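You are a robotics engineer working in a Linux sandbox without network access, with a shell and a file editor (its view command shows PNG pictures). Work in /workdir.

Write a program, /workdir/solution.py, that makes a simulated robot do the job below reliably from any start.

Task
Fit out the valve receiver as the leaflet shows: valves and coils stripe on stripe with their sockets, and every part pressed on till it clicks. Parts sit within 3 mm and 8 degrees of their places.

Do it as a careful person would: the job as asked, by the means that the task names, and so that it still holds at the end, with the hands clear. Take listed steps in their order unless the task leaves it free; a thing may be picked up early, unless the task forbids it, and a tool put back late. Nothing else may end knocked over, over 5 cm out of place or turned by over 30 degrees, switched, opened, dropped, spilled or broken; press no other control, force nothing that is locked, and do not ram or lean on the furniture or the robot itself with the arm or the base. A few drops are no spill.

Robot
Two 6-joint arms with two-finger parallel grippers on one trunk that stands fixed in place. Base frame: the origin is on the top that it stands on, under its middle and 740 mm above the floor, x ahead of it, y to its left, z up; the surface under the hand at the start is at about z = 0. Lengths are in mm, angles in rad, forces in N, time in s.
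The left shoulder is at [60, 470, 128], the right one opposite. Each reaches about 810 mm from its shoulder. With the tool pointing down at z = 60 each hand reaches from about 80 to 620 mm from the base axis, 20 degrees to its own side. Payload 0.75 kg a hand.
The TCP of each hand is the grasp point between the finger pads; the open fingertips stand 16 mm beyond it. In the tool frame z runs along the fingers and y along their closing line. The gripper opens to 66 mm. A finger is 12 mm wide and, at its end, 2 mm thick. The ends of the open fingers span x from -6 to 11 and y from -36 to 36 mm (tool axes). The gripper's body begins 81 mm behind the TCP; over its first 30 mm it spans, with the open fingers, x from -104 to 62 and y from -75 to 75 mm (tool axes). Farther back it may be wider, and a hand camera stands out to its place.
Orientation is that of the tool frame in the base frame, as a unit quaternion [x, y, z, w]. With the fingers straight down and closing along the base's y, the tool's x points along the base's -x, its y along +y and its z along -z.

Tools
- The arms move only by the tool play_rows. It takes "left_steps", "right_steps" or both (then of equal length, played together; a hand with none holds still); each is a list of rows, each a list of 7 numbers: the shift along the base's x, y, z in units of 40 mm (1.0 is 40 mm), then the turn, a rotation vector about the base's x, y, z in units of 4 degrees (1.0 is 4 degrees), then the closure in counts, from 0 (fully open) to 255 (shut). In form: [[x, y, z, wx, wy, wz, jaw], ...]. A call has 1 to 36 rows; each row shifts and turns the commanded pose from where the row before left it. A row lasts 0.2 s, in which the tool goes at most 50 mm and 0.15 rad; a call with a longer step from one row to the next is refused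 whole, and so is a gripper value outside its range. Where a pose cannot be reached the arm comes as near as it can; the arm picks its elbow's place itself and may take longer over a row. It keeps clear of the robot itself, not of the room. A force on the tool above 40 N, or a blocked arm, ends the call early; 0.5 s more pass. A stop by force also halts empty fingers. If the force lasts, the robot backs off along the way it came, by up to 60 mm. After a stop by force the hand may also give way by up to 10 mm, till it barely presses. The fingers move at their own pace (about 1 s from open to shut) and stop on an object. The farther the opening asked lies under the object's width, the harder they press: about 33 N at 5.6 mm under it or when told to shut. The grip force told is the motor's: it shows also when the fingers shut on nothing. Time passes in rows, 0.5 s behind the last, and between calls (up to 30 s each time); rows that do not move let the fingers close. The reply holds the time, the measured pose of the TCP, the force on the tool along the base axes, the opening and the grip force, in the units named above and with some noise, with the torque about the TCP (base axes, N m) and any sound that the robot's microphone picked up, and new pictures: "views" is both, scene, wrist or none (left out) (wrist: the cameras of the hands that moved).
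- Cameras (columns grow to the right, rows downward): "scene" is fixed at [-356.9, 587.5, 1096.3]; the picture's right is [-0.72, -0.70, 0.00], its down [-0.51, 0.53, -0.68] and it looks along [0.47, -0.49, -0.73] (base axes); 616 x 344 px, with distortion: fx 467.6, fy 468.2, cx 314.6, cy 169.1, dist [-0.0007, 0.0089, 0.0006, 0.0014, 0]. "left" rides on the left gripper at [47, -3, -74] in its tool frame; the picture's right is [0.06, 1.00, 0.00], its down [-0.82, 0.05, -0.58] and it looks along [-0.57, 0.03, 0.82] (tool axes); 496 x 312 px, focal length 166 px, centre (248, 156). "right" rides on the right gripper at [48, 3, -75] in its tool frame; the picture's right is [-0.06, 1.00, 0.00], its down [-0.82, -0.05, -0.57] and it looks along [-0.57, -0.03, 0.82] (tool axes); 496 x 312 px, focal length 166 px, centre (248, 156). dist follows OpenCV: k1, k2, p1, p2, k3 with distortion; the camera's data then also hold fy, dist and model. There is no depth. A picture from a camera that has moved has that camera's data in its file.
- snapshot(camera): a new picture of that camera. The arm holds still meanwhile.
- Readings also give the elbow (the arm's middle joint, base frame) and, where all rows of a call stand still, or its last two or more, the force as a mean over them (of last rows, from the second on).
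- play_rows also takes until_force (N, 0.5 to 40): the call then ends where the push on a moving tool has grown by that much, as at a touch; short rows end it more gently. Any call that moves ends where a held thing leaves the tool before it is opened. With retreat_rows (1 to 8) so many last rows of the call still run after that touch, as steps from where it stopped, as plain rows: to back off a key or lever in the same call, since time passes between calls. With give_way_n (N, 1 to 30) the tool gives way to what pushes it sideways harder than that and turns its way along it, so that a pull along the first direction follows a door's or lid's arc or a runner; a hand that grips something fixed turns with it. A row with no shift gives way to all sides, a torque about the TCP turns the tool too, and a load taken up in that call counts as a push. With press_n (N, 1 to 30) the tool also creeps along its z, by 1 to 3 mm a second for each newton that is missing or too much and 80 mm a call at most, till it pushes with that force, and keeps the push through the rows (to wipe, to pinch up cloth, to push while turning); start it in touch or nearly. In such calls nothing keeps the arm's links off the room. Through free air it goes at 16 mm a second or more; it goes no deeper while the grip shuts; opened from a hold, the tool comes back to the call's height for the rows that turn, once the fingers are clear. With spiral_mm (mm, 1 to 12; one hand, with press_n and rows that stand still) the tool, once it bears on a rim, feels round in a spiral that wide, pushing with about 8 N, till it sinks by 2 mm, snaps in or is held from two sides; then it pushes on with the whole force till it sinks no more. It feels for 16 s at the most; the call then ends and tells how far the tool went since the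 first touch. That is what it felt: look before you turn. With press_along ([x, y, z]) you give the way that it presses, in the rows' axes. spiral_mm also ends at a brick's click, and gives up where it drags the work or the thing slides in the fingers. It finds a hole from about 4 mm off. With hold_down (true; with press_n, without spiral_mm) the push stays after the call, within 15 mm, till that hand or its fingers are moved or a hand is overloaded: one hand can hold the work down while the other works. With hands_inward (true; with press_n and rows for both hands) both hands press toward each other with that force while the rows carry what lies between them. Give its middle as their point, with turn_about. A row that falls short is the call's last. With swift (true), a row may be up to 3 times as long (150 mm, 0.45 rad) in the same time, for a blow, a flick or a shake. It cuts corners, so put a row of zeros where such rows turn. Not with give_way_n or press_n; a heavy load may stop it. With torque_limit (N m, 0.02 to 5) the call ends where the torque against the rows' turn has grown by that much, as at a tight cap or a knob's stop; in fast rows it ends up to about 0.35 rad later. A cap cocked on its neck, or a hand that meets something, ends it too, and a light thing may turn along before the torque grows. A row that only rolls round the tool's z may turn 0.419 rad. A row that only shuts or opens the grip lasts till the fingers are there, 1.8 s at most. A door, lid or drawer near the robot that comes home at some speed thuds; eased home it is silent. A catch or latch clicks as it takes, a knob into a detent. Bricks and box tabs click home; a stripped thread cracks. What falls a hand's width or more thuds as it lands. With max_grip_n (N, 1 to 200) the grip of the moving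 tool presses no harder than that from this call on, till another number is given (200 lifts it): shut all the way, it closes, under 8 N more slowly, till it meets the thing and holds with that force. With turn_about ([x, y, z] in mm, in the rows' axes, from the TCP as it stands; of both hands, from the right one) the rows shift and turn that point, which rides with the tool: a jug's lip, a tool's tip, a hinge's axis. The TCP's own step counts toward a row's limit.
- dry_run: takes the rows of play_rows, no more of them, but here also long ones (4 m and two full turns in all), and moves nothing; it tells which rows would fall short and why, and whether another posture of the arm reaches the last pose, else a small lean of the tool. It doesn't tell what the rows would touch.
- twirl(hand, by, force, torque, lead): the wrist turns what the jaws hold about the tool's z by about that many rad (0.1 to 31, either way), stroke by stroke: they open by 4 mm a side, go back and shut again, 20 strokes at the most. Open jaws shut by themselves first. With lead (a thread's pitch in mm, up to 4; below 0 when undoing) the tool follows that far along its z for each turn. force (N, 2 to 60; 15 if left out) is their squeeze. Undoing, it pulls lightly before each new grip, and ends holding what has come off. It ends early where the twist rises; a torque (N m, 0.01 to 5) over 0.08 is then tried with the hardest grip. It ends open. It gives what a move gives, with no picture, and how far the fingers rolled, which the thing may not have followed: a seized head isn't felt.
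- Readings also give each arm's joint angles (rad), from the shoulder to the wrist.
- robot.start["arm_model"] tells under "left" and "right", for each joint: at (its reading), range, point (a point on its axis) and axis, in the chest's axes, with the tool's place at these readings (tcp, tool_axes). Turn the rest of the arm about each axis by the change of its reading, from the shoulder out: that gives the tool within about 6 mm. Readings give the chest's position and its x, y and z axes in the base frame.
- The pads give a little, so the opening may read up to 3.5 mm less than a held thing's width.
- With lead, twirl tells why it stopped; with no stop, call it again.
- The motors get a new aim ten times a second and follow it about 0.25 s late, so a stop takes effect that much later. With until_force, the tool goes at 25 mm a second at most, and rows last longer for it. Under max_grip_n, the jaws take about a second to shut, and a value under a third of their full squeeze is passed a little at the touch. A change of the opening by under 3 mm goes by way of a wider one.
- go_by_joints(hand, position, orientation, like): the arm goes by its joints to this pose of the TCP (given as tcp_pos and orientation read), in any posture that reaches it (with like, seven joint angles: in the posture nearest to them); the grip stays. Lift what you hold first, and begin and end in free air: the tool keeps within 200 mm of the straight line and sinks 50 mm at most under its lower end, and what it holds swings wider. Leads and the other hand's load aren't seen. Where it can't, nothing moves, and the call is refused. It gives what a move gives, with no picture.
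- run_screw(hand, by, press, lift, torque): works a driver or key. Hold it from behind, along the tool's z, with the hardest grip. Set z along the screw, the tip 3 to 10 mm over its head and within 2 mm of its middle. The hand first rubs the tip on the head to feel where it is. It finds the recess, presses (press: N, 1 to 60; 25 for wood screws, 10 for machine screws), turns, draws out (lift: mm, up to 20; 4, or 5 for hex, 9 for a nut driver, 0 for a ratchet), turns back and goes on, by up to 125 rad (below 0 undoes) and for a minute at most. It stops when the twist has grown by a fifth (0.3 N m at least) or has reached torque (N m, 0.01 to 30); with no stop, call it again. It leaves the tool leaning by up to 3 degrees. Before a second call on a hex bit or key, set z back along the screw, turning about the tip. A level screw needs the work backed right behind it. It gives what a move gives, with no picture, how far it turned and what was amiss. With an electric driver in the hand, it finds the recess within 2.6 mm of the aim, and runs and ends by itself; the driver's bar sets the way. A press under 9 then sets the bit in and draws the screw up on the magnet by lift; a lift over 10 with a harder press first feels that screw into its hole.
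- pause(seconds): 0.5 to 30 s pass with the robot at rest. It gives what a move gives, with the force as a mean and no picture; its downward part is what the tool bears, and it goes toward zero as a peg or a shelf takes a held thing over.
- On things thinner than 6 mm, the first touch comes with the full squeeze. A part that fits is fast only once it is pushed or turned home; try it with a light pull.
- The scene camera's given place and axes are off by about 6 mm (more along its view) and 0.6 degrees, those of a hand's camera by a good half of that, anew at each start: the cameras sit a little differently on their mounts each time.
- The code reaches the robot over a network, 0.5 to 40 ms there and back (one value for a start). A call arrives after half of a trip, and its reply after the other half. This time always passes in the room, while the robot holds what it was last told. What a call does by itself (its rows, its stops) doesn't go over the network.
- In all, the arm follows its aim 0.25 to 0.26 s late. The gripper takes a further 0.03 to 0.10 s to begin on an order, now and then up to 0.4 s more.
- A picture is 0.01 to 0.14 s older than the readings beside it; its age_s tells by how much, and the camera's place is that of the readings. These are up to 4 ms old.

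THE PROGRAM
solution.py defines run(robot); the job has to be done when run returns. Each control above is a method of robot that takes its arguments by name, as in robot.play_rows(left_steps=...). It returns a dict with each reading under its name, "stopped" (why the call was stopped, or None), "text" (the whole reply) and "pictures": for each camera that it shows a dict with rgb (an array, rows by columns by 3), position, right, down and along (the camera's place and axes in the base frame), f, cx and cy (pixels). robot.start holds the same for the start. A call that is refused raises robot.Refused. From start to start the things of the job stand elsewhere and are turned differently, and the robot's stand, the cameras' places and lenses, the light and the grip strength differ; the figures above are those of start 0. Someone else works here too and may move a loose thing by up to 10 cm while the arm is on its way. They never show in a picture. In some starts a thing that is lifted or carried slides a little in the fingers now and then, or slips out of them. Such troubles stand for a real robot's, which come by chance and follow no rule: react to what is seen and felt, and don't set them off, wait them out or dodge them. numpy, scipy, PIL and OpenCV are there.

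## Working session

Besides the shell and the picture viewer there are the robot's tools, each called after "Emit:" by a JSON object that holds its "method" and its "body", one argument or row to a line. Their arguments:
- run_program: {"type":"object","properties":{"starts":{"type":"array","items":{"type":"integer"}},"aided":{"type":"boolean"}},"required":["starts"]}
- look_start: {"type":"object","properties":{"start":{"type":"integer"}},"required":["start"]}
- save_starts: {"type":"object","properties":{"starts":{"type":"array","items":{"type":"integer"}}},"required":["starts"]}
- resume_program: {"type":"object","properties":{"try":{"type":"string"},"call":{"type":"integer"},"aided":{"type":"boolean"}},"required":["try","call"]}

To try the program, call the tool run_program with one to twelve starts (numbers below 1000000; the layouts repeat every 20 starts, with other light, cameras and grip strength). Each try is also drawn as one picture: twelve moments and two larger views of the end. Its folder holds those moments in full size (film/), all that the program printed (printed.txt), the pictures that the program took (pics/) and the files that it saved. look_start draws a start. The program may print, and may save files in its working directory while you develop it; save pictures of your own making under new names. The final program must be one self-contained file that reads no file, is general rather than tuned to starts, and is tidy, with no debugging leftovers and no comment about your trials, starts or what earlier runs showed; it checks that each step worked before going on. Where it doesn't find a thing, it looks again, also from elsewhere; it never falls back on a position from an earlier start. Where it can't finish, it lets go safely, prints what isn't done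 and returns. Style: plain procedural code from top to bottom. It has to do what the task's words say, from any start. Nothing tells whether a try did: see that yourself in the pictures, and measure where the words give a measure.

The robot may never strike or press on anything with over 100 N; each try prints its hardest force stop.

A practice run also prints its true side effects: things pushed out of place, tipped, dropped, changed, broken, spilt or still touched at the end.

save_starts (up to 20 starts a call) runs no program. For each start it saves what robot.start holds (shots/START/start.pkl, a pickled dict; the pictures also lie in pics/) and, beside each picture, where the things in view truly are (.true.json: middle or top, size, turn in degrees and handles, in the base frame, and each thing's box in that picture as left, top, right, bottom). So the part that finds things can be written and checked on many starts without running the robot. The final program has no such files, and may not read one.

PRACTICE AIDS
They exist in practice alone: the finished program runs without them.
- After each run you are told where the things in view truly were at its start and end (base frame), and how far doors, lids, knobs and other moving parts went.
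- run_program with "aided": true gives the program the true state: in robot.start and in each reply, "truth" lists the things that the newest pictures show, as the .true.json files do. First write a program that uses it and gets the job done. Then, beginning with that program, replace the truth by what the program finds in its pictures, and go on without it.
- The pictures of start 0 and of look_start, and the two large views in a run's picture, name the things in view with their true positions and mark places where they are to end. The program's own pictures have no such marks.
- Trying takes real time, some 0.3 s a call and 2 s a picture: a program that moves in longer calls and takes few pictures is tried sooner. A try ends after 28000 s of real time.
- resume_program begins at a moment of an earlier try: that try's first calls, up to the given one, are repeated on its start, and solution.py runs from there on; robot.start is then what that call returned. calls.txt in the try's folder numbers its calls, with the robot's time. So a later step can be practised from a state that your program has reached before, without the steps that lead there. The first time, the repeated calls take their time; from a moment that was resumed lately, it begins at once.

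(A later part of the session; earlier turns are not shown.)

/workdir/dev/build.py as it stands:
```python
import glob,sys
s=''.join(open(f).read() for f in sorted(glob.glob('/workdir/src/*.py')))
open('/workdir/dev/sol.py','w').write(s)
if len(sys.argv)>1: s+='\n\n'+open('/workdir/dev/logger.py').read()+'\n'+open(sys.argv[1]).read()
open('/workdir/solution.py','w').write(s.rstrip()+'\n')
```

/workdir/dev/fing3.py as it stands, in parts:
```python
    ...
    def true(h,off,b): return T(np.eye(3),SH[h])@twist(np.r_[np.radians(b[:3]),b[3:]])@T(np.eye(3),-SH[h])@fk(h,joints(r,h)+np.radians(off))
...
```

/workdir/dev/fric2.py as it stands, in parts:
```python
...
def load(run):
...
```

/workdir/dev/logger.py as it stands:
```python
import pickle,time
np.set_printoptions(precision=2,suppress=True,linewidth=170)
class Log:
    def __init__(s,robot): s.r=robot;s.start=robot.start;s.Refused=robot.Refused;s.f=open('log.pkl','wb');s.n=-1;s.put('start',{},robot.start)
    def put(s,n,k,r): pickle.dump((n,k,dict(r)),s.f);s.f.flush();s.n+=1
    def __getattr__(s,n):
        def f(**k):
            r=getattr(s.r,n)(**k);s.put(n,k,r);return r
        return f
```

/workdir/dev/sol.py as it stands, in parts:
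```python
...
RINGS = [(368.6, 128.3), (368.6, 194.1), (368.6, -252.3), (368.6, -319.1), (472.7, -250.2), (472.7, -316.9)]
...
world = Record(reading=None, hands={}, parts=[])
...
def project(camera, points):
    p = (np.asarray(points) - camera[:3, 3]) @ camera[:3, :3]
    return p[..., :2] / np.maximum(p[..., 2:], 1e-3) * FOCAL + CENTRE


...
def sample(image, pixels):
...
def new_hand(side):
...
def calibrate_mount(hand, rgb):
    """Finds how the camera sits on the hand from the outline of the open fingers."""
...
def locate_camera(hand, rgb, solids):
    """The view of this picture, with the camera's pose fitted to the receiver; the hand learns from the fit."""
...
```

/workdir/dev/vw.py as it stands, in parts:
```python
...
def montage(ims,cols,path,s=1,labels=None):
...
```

```bash
cd /workdir; ls shots/0 shots/0/pics; cat shots/0/pics/*scene*.true.json | head -c 3000; echo; cat dev/tab.py dev/tab2.py; ls runs
```

```text
shots/0:
pics
start.pkl

shots/0/pics:
000_left.json
000_left.png
000_left.true.json
000_right.json
000_right.png
000_right.true.json
000_scene.json
000_scene.png
000_scene.true.json
{"time_s": 0.0, "things": [{"name": "small valve", "centre": [541.0, 170.0, 21.0], "size": [30.0, 30.0, 82.0], "yaw": -74.0, "tilt": 77, "foot_top_z": [-8.0, 49.0], "box": [188, 181, 214, 193]}, {"name": "small valve", "centre": [228.0, -11.0, 24.0], "size": [30.0, 30.0, 82.0], "yaw": -87.0, "tilt": 92, "foot_top_z": [7.0, 40.0], "box": [306, 201, 329, 221]}, {"name": "tall valve", "centre": [420.0, -370.0, 24.0], "size": [42.0, 45.0, 112.0], "yaw": 71.0, "tilt": 102, "foot_top_z": [-10.0, 58.0], "box": [339, 112, 361, 130]}, {"name": "black metal valve", "centre": [176.0, -260.0, 42.0], "size": [32.0, 32.0, 84.0], "yaw": 109.0, "tilt": 0, "foot_top_z": [0.0, 84.0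], "box": [380, 158, 393, 181]}, {"name": "red coil", "centre": [419.0, -252.0, 25.0], "size": [33.0, 33.0, 80.0], "yaw": -32.0, "tilt": 89, "foot_top_z": [7.0, 42.0], "box": [321, 130, 340, 140]}, {"name": "green coil", "centre": [514.0, -135.0, 24.0], "size": [33.0, 33.0, 80.0], "yaw": 57.0, "tilt": 91, "foot_top_z": [7.0, 41.0], "box": [278, 131, 288, 149]}, {"name": "blue crystal", "centre": [250.0, -278.0, 14.0], "size": [21.0, 10.0, 39.0], "yaw": -48.0, "tilt": 90, "foot_top_z": [9.0, 19.0], "box": [365, 158, 377, 164]}, {"name": "yellow crystal", "centre": [559.0, -398.0, 5.0], "size": [21.0, 10.0, 39.0], "yaw": -17.0, "tilt": 90, "foot_top_z": [0.0, 10.0], "box": [320, 99, 332, 107]}, {"name": "screening can", "centre": [292.0, 202.0, 56.0], "size": [42.0, 42.0, 93.0], "yaw": 109.0, "tilt": 0, "foot_top_z": [9.0, 102.0], "box": [238, 236, 254, 251]}, {"name": "fluted knob", "centre": [235.0, 78.0, 20.0], "size": [30.0, 30.0, 21.0], "yaw": 1.0, "tilt": 0, "foot_top_z": [9.0, 30.0], "box": [288, 222, 298, 235]}, {"name": "screening can", "centre": [162.0, 135.0, 20.0], "size": [42.0, 42.0, 93.0], "yaw": 98.0, "tilt": 90, "foot_top_z": [-8.0, 49.0], "box": [278, 240, 315, 272]}, {"name": "fluted knob", "centre": [504.0, 44.0, 20.0], "size": [30.0, 30.0, 21.0], "yaw": -80.0, "tilt": 0, "foot_top_z": [9.0, 30.0], "box": [236, 167, 244, 177]}, {"name": "receiver chassis", "centre": [374.0, -64.0, 65.0], "size": [290.0, 176.0, 112.0], "yaw": -90.0, "tilt": 0, "foot_top_z": [9.0, 121.0], "box": [240, 119, 348, 219]}, {"name": "blue work board", "centre": [374.0, -64.0, 13.0], "size": [580.0, 320.0, 25.0], "yaw": -90.0, "tilt": 0, "foot_top_z": [0.0, 25.0], "box": [188, 112, 394, 269]}, {"name": "green t-shirt", "centre": [328.0, -518.0, 42.0], "corners": [[180.0, -532.0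, 7.0], [356.0, -640.0, 21.0], [430.0, -506.0, 40.0], [281.0, -399.0, 5.0]], "top_z": 152.0, "own_corners": [[292.0, -397.0, 2.0], [195.0, -551.0, 11.0], [265.0, -576.0, 11.0], [342.0, -465.0, 1.0]], "lies_open": 0.12, "neck": [277.0, -623.0, 8.0], "box": [367, 76, 435, 140]}, {"name": "receiver leaflet", "centre": [668.0, -28.0, 133.0], "size": [420.0, 193.0, 265.0], "yaw": -90.0, "tilt": 0, "foot_top_z": [0.0, 265.0], "box": [143, 40, 275, 185]}]}
import json,sys
for s in range(20):
    th={}
    for c in ['scene','left','right']:
        for t in json.load(open(f'shots/{s}/pics/000_{c}.true.json'))['things']:
            th[(t['name'],tuple(t['centre']))]=t
    print('--- start',s)
    for t in th.values():
        print('  ',t['name'],t['centre'],t.get('size'),'yaw',t.get('yaw'),'tilt',t.get('tilt'),t.get('foot_top_z'), {k:v for k,v in t.items() if k not in('name','centre','size','yaw','tilt','foot_top_z','box','corners','own_corners','neck','lies_open','top_z')} or '')
import json,collections
R=collections.defaultdict(list)
for s in range(20):
    th={}
    for c in ['scene','left','right']:
        for t in json.load(open(f'shots/{s}/pics/000_{c}.true.json'))['things']:
            th[(t['name'],tuple(t['centre']))]=t
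    for t in th.values():
        if any(k in t['name'] for k in('valve','coil','crystal','can','knob')):
            R[t['name']].append('%d:(%d,%d,t%d)'%(s,t['centre'][0],t['centre'][1],t['tilt']))
for k,v in R.items(): print(k,' '.join(v))
002_start0
003_start0
003_start1
003_start2
004_start2
005_start19
005_start2
006_start19
006_start2
007_start2
008_start2
009_start2
010_start2
011_start2
012_start2
013_start2
```

View /workdir/start0/pics/000_scene.png

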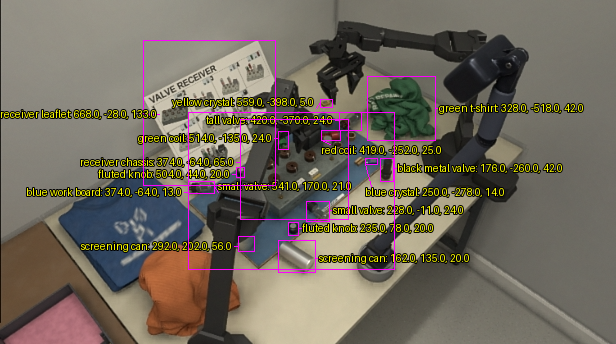

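```bash
cd /workdir; cat > dev/lay.py <<'E'
import json,numpy as np
NAMES=('small valve','tall valve','black metal valve','red coil','green coil','blue crystal','yellow crystal','screening can','fluted knob')
def things(s):
    th={}
    for c in ['scene','left','right']:
        for t in json.load(open(f'/workdir/shots/{s}/pics/000_{c}.true.json'))['things']:
            th[(t['name'],tuple(t['centre']))]=t
    return list(th.values())
if __name__=='__main__':
  for s in range(20):
    T=things(s)
    print(s,' '.join('%s(%d,%d,%d|%d,%d)'%({'small valve':'sv','tall valve':'tv','black metal valve':'bv','red coil':'rc','green coil':'gc','blue crystal':'bx','yellow crystal':'yx','screening can':'can','fluted knob':'k'}[t['name']],*t['centre'],t['yaw'],t['tilt']) for t in T if t['name'] in NAMES))
  for s in range(20):
    print(s,[(t['name'],t['centre'],t.get('top_z')) for t in things(s) if t['name'] not in NAMES and 'chassis' not in t['name'] and 'board' not in t['name']])
E
python3 dev/lay.py
```

```text
0 sv(541,170,21|-74,77) sv(228,-11,24|-87,92) tv(420,-370,24|71,102) bv(176,-260,42|109,0) rc(419,-252,25|-32,89) gc(514,-135,24|57,91) bx(250,-278,14|-48,90) yx(559,-398,5|-17,90) can(292,202,56|109,0) k(235,78,20|1,0) can(162,135,20|98,90) k(504,44,20|-80,0)
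1 sv(254,83,24|-163,91) sv(282,146,24|-111,91) tv(419,-324,29|42,86) bv(233,-111,24|-130,96) rc(474,-382,40|-101,0) gc(195,-249,40|-41,0) bx(504,-21,14|-68,90) yx(183,-316,5|-11,90) can(347,158,56|175,0) k(151,-67,11|-149,0) can(127,180,47|157,0) k(501,37,20|146,0)
2 sv(305,188,24|71,91) sv(227,119,24|104,92) tv(512,-55,30|97,84) bv(176,-136,42|-115,0) rc(236,-180,24|-88,91) gc(420,-402,16|15,89) bx(247,-80,14|-46,90) can(472,191,56|-90,0) k(230,54,20|1,0) can(406,127,56|66,0) k(197,221,15|13,20)
3 sv(267,129,24|-81,91) sv(204,-5,21|79,76) tv(237,-411,22|115,100) bv(496,-404,42|119,0) rc(480,-252,52|154,1) gc(327,-324,25|30,89) bx(192,-119,5|179,90) yx(531,-252,14|-140,90) can(508,53,56|168,0) k(85,167,11|66,0) can(515,-119,56|148,0) k(552,176,11|-96,0)
4 sv(233,54,24|134,91) sv(211,121,23|-105,108) tv(284,-348,30|-162,84) bv(526,-50,24|-26,95) rc(512,-383,40|18,0) gc(219,-268,25|-58,103) bx(228,-20,14|99,90) yx(247,-92,14|148,90) can(496,174,56|-73,0) k(160,-76,11|-72,0) can(512,45,56|179,0) k(206,207,16|144,30)
5 sv(255,199,24|-117,91) sv(517,62,24|95,92) tv(318,-303,29|-12,86) bv(184,-230,42|125,0) rc(197,-54,40|-178,0) gc(522,-207,24|-116,88) bx(555,-398,5|-9,90) yx(180,-150,5|-90,90) can(434,186,56|57,0) k(359,280,11|86,0) can(163,176,47|143,0) k(525,171,20|-112,0)
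6 sv(207,5,21|-55,105) sv(228,154,24|-92,92) tv(174,-310,21|-62,85) bv(477,-373,42|13,0) rc(98,-216,16|171,89) gc(331,-288,25|-17,89) bx(530,-295,14|-66,90) yx(154,-257,5|-7,90) can(430,190,56|-108,0) k(134,153,11|137,0) can(522,108,56|-99,0) k(222,-93,20|89,0)
7 sv(183,-43,41|-48,0) sv(222,184,24|140,91) tv(239,-168,30|64,84) bv(489,-271,25|-77,95) rc(524,9,24|118,91) gc(184,-272,40|-45,0) bx(352,-397,8|-3,69) yx(490,-335,14|131,90) can(497,158,56|178,0) k(171,77,11|130,0) can(520,74,56|120,0) k(291,175,20|26,0)
8 sv(214,49,22|92,90) sv(240,-139,24|-59,91) tv(506,-148,30|-87,84) bv(299,-316,24|-178,95) rc(195,-21,40|114,0) gc(418,-357,23|165,87) bx(535,-379,5|67,90) yx(244,-314,14|-55,90) can(278,125,56|-125,0) k(133,37,11|-34,0) can(472,122,56|-90,0) k(205,245,11|-62,0)
9 sv(221,74,24|25,91) sv(523,-78,24|40,92) tv(500,-347,30|-119,84) bv(187,-257,42|-52,0) rc(308,-331,25|-174,89) gc(402,-262,25|-27,89) bx(203,30,10|-14,90) yx(174,-93,5|-22,90) can(612,182,47|8,0) k(110,133,11|99,0) can(508,7,56|-62,0) k(247,-37,20|-14,0)
10 sv(501,128,24|100,91) sv(220,201,23|66,90) tv(485,-351,30|-18,84) bv(544,-333,42|88,0) rc(222,-13,24|82,88) gc(313,-382,16|-131,89) bx(404,-355,14|127,90) yx(231,28,14|95,90) can(519,3,56|155,0) k(351,252,11|-159,0) can(437,155,56|-172,0) k(222,-78,20|-68,0)
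11 sv(223,81,24|30,91) sv(305,214,24|-53,91) tv(216,-192,29|-6,80) bv(550,-326,42|118,0) rc(207,8,23|-54,99) gc(532,-391,40|164,0) bx(185,-307,5|-2,90) yx(188,-91,5|111,90) can(520,14,56|127,0) k(223,197,20|-171,0) can(512,121,56|-126,0) k(107,12,11|-152,0)
12 sv(146,45,15|-10,92) sv(549,-85,15|2,92) tv(445,-369,22|75,96) bv(550,-325,42|2,0) rc(245,-71,25|34,89) gc(177,-59,40|121,0) bx(192,-304,5|-10,90) yx(378,-388,5|-178,90) can(557,189,47|-99,0) k(241,219,20|30,0) can(488,152,56|35,0) k(315,122,20|150,0)
13 sv(490,112,24|180,91) sv(499,-119,24|179,91) tv(311,-340,30|68,84) rc(236,-257,27|-101,97) gc(504,-15,25|-1,89) bx(264,-186,14|-60,90) yx(533,-247,14|-22,90) can(431,197,56|36,0) k(198,229,11|46,0) can(295,141,56|-104,0) k(151,-90,11|106,0)
14 sv(141,119,15|-3,92) sv(272,179,24|-149,91) tv(281,-282,31|95,83) bv(207,-219,22|-89,106) rc(374,-334,51|150,1) gc(227,-87,24|62,88) bx(448,-388,5|103,90) yx(528,-294,14|127,90) can(522,198,56|-18,0) k(519,-38,20|180,0) can(449,145,56|-137,0) k(116,-18,11|-63,0)
15 sv(467,169,24|53,91) sv(154,129,15|91,92) tv(526,-374,21|128,91) bv(509,-164,24|-82,95) rc(203,-10,40|-50,0) gc(320,-327,24|1,91) bx(425,-293,14|-117,90) yx(408,-326,14|79,90) can(301,131,56|13,0) k(196,229,11|-4,0) can(503,21,56|11,0) k(225,-182,20|-106,0)
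16 sv(217,14,24|-165,92) sv(451,136,24|-41,91) tv(447,-344,30|-51,84) bv(531,-292,23|66,106) rc(438,-230,29|-76,79) gc(547,-368,40|63,0) yx(194,-84,5|123,90) can(243,259,47|-93,0) can(238,144,56|-112,0) k(176,0,11|-67,0)
17 sv(200,285,15|109,92) sv(451,122,24|69,91) tv(304,-329,30|-95,84) bv(525,-161,25|85,94) rc(229,-137,25|6,89) gc(557,-364,40|149,0) bx(215,-79,14|92,90) yx(193,-363,5|-67,90) can(336,272,20|0,89) k(514,2,20|-166,0) can(163,3,20|78,89) k(504,136,20|121,0)
18 sv(231,-46,24|-132,92) sv(290,247,41|-40,0) tv(518,-258,29|-150,80) bv(315,-291,24|83,95) rc(248,43,25|-178,89) gc(517,-442,16|-54,89) bx(515,-13,14|-49,90) yx(222,-292,14|35,90) can(401,151,56|170,0) k(197,103,11|-108,0) can(500,158,56|-89,0) k(216,-103,20|-152,0)
19 sv(321,279,15|1,92) sv(202,104,41|-37,0) tv(506,-126,30|93,84) bv(543,-372,42|-159,0) rc(179,-83,40|-95,0) gc(469,-281,25|-89,89) bx(210,-349,13|-127,107) yx(221,-170,14|-46,90) can(588,202,20|-88,89) k(145,84,11|155,0) can(249,46,56|-179,0) k(515,-2,20|48,0)
0 [('green t-shirt', [328.0, -518.0, 42.0], 152.0), ('receiver leaflet', [668.0, -28.0, 133.0], None)]
1 [('orange t-shirt', [278.0, 398.0, 51.0], 150.0), ('green t-shirt', [329.0, -518.0, 42.0], 152.0)]
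2 [('receiver leaflet', [656.0, -56.0, 133.0], None), ('orange t-shirt', [278.0, 398.0, 51.0], 150.0), ('folded blue t-shirt', [582.0, 387.0, 29.0], None)]
3 [('orange t-shirt', [278.0, 398.0, 51.0], 150.0), ('green t-shirt', [329.0, -518.0, 42.0], 152.0)]
4 [('orange t-shirt', [278.0, 398.0, 51.0], 150.0), ('green t-shirt', [329.0, -518.0, 42.0], 152.0)]
5 [('orange t-shirt', [278.0, 398.0, 51.0], 150.0), ('receiver leaflet', [659.0, -64.0, 133.0], None)]
6 [('orange t-shirt', [278.0, 398.0, 51.0], 150.0), ('green t-shirt', [328.0, -518.0, 42.0], 152.0), ('folded blue t-shirt', [583.0, 387.0, 29.0], None), ('folded blue t-shirt', [588.0, 393.0, 10.0], None)]
7 [('orange t-shirt', [278.0, 398.0, 51.0], 150.0), ('green t-shirt', [328.0, -518.0, 42.0], 152.0), ('grey caddy', [319.0, 688.0, 21.0], None)]
8 [('orange t-shirt', [278.0, 398.0, 51.0], 150.0), ('green t-shirt', [328.0, -518.0, 42.0], 152.0), ('folded blue t-shirt', [583.0, 387.0, 29.0], None), ('folded blue t-shirt', [588.0, 393.0, 10.0], None)]
9 [('receiver leaflet', [661.0, -69.0, 133.0], None), ('orange t-shirt', [278.0, 398.0, 51.0], 150.0)]
10 [('green t-shirt', [328.0, -518.0, 42.0], 152.0), ('receiver leaflet', [659.0, -64.0, 133.0], None)]
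11 [('green t-shirt', [328.0, -518.0, 42.0], 152.0), ('receiver leaflet', [659.0, -64.0, 133.0], None)]
12 [('green t-shirt', [329.0, -518.0, 42.0], 152.0), ('receiver leaflet', [659.0, -64.0, 133.0], None)]
13 [('orange t-shirt', [278.0, 398.0, 51.0], 150.0), ('receiver leaflet', [659.0, -64.0, 133.0], None), ('green t-shirt', [329.0, -518.0, 42.0], 152.0)]
14 [('green t-shirt', [328.0, -518.0, 42.0], 152.0), ('receiver leaflet', [666.0, -62.0, 133.0], None)]
15 [('orange t-shirt', [278.0, 398.0, 51.0], 150.0), ('green t-shirt', [328.0, -518.0, 42.0], 152.0)]
16 [('orange t-shirt', [278.0, 398.0, 51.0], 150.0), ('green t-shirt', [328.0, -518.0, 42.0], 152.0), ('folded blue t-shirt', [583.0, 387.0, 29.0], None), ('folded blue t-shirt', [588.0, 393.0, 10.0], None), ('grey caddy', [319.0, 688.0, 21.0], None)]
17 [('orange t-shirt', [278.0, 398.0, 51.0], 150.0), ('receiver leaflet', [659.0, -64.0, 133.0], None)]
18 [('green t-shirt', [328.0, -518.0, 42.0], 152.0), ('receiver leaflet', [659.0, -64.0, 133.0], None)]
19 [('green t-shirt', [328.0, -518.0, 42.0], 152.0), ('receiver leaflet', [655.0, -67.0, 133.0], None)]
```

```bash
cd /workdir; python3 dev/build.py; cat > dev/t_ring.py <<'E'
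import sys,pickle;sys.path.insert(0,'/workdir/dev')
import sol,numpy as np,cv2,vw
from sol import *
ims=[]
for s in (3,14,7,0):
    st=pickle.load(open(f'/workdir/shots/{s}/start.pkl','rb'))
    sol.robot=Record(start=st);world.reading=st
    h=new_hand('right');calibrate_mount(h,st['pictures']['right']['rgb']);v=locate_camera(h,st['pictures']['right']['rgb'],[])
    g=np.stack(np.meshgrid(np.arange(-170,-420,-.6),np.arange(560,220,-.6)),-1)
    P=np.dstack([g[...,1],g[...,0],np.full(g.shape[:2],24.)])
    im=sample(v.rgb,project(v.camera,P)).copy()
    for x,y in RINGS[2:]: cv2.circle(im,(int((-170-y)/.6),int((560-x)/.6)),25,(255,0,255),1)
    ims.append(im);print(s,v.quality)
vw.montage(ims,4,'v/a.png',labels=[3,14,7,0])
E
python3 dev/t_ring.py
```

```text
3 0.48550712309858723
14 0.47498283162132293
7 0.4929799473530914
0 0.47101180537568227
```

View /workdir/v/a.png

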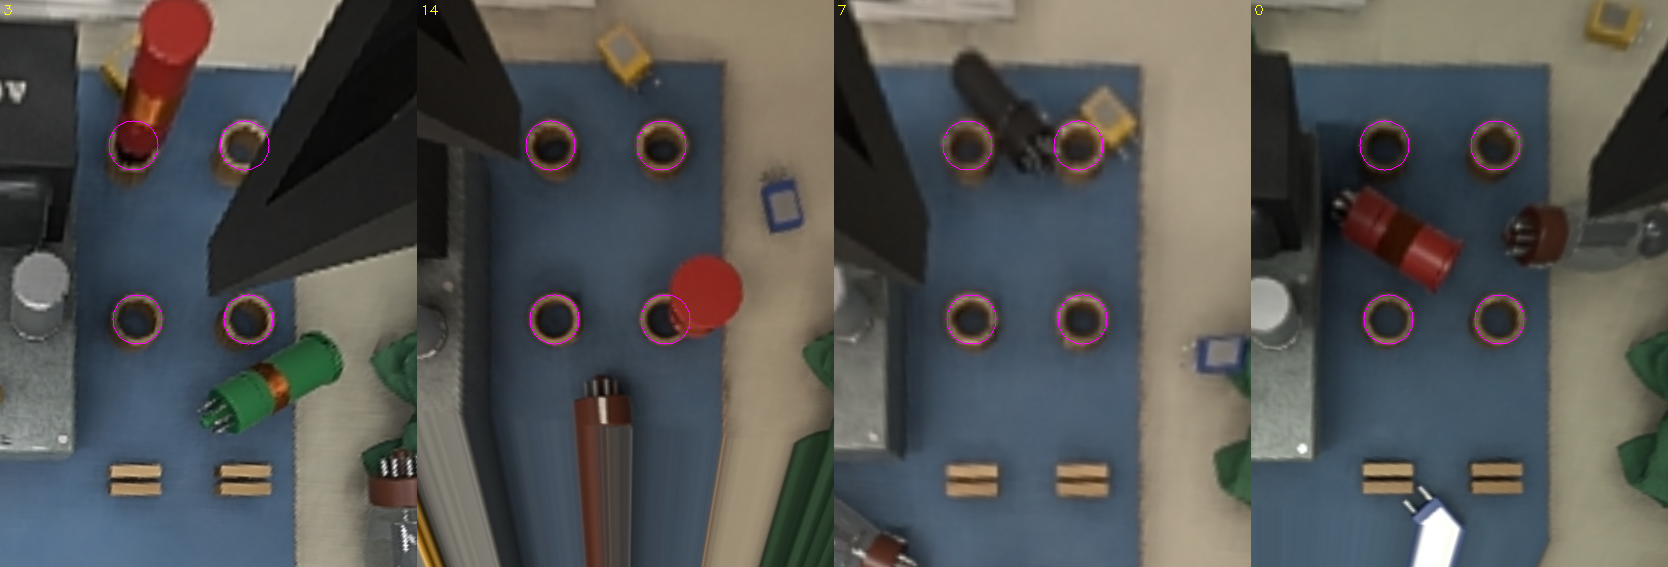

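```bash
cd /workdir; cat dev/unw.py; cat > dev/t_pole.py <<'E'
import sys,pickle;sys.path.insert(0,'/workdir/dev')
import sol,numpy as np,cv2,vw
from sol import *
ims=[]
for s in (2,9):
    st=pickle.load(open(f'/workdir/shots/{s}/start.pkl','rb'))
    ims.append(cv2.resize(st['pictures']['scene']['rgb'][10:344,40:540],None,fx=1.7,fy=1.7,interpolation=cv2.INTER_CUBIC))
for s in (2,9):
    st=pickle.load(open(f'/workdir/shots/{s}/start.pkl','rb'))
    ims.append(cv2.resize(st['pictures']['left']['rgb'],None,fx=1.7,fy=1.7,interpolation=cv2.INTER_CUBIC))
vw.montage(ims,2,'v/a.png')
E
python3 dev/t_pole.py
```

```text
import sys;sys.path.insert(0,'/workdir/dev')
from vw import *
from sol import *
def unwrap(V,M,r,z0,z1,occ=[],minq=.2,res=4):
    a=np.radians(np.arange(0,360,1.));z=np.arange(z1,z0,-1/res)
    n=np.stack([np.cos(a),np.sin(a),0*a],1);P=apply(M,n[None]*r+z[:,None,None]*UP);N=n@M[:3,:3].T
    acc=np.zeros(P.shape);W=np.zeros(P.shape[:2])+1e-12
    for v in V:
        if v['q']<minq: continue
        cam=v['camera'];to=cam[:3,3]-P;d=np.linalg.norm(to,axis=2);c=(to*N).sum(2)/d;px=project(cam,P)
        ok=(sample(finger_mask(v['mount'],v['width']),px)<.1)&((-to@cam[:3,2])>10)
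        if occ: ok&=(cast(occ,cam[:3,3],(-to/d[...,None]).reshape(-1,3))[0].reshape(d.shape)>d-2)
        w=ok*np.maximum(c,0)**6/(d/100)**6
        acc+=w[...,None]*sample(v['rgb'].astype(np.float32),px);W+=w
    return (acc/W[...,None]).astype(np.uint8)
if __name__=='__main__':
    ims=[];lab=[]
    for run in('006_start2','006_start19'):
        V=views(run)
        for k,(x,y) in SOCKETS.items():
            ims.append(unwrap(V,shift(x,y,0),17.5,55,78,RECEIVER,res=3));lab.append(run[-2:]+k)
    for run,idx in(('006_start2',(29,30,31)),('006_start19',(24,25,26)),('006_start19',(27,28,29)),('006_start19',(10,11,12))):
        V=[views(run)[i] for i in idx];c=V[0]['tag'][1];t=[t for v in V for t in v['truth'] if np.allclose(t['centre'],c,atol=3)][0];print(t)
        ims.append(unwrap(V,pose(rz(np.radians(t['yaw'])),(c[0],c[1],0)),14.5,8,34,minq=0,res=3));lab.append(t['name'])
    montage(ims,3,'/workdir/v/a.png',1.2,lab)
```

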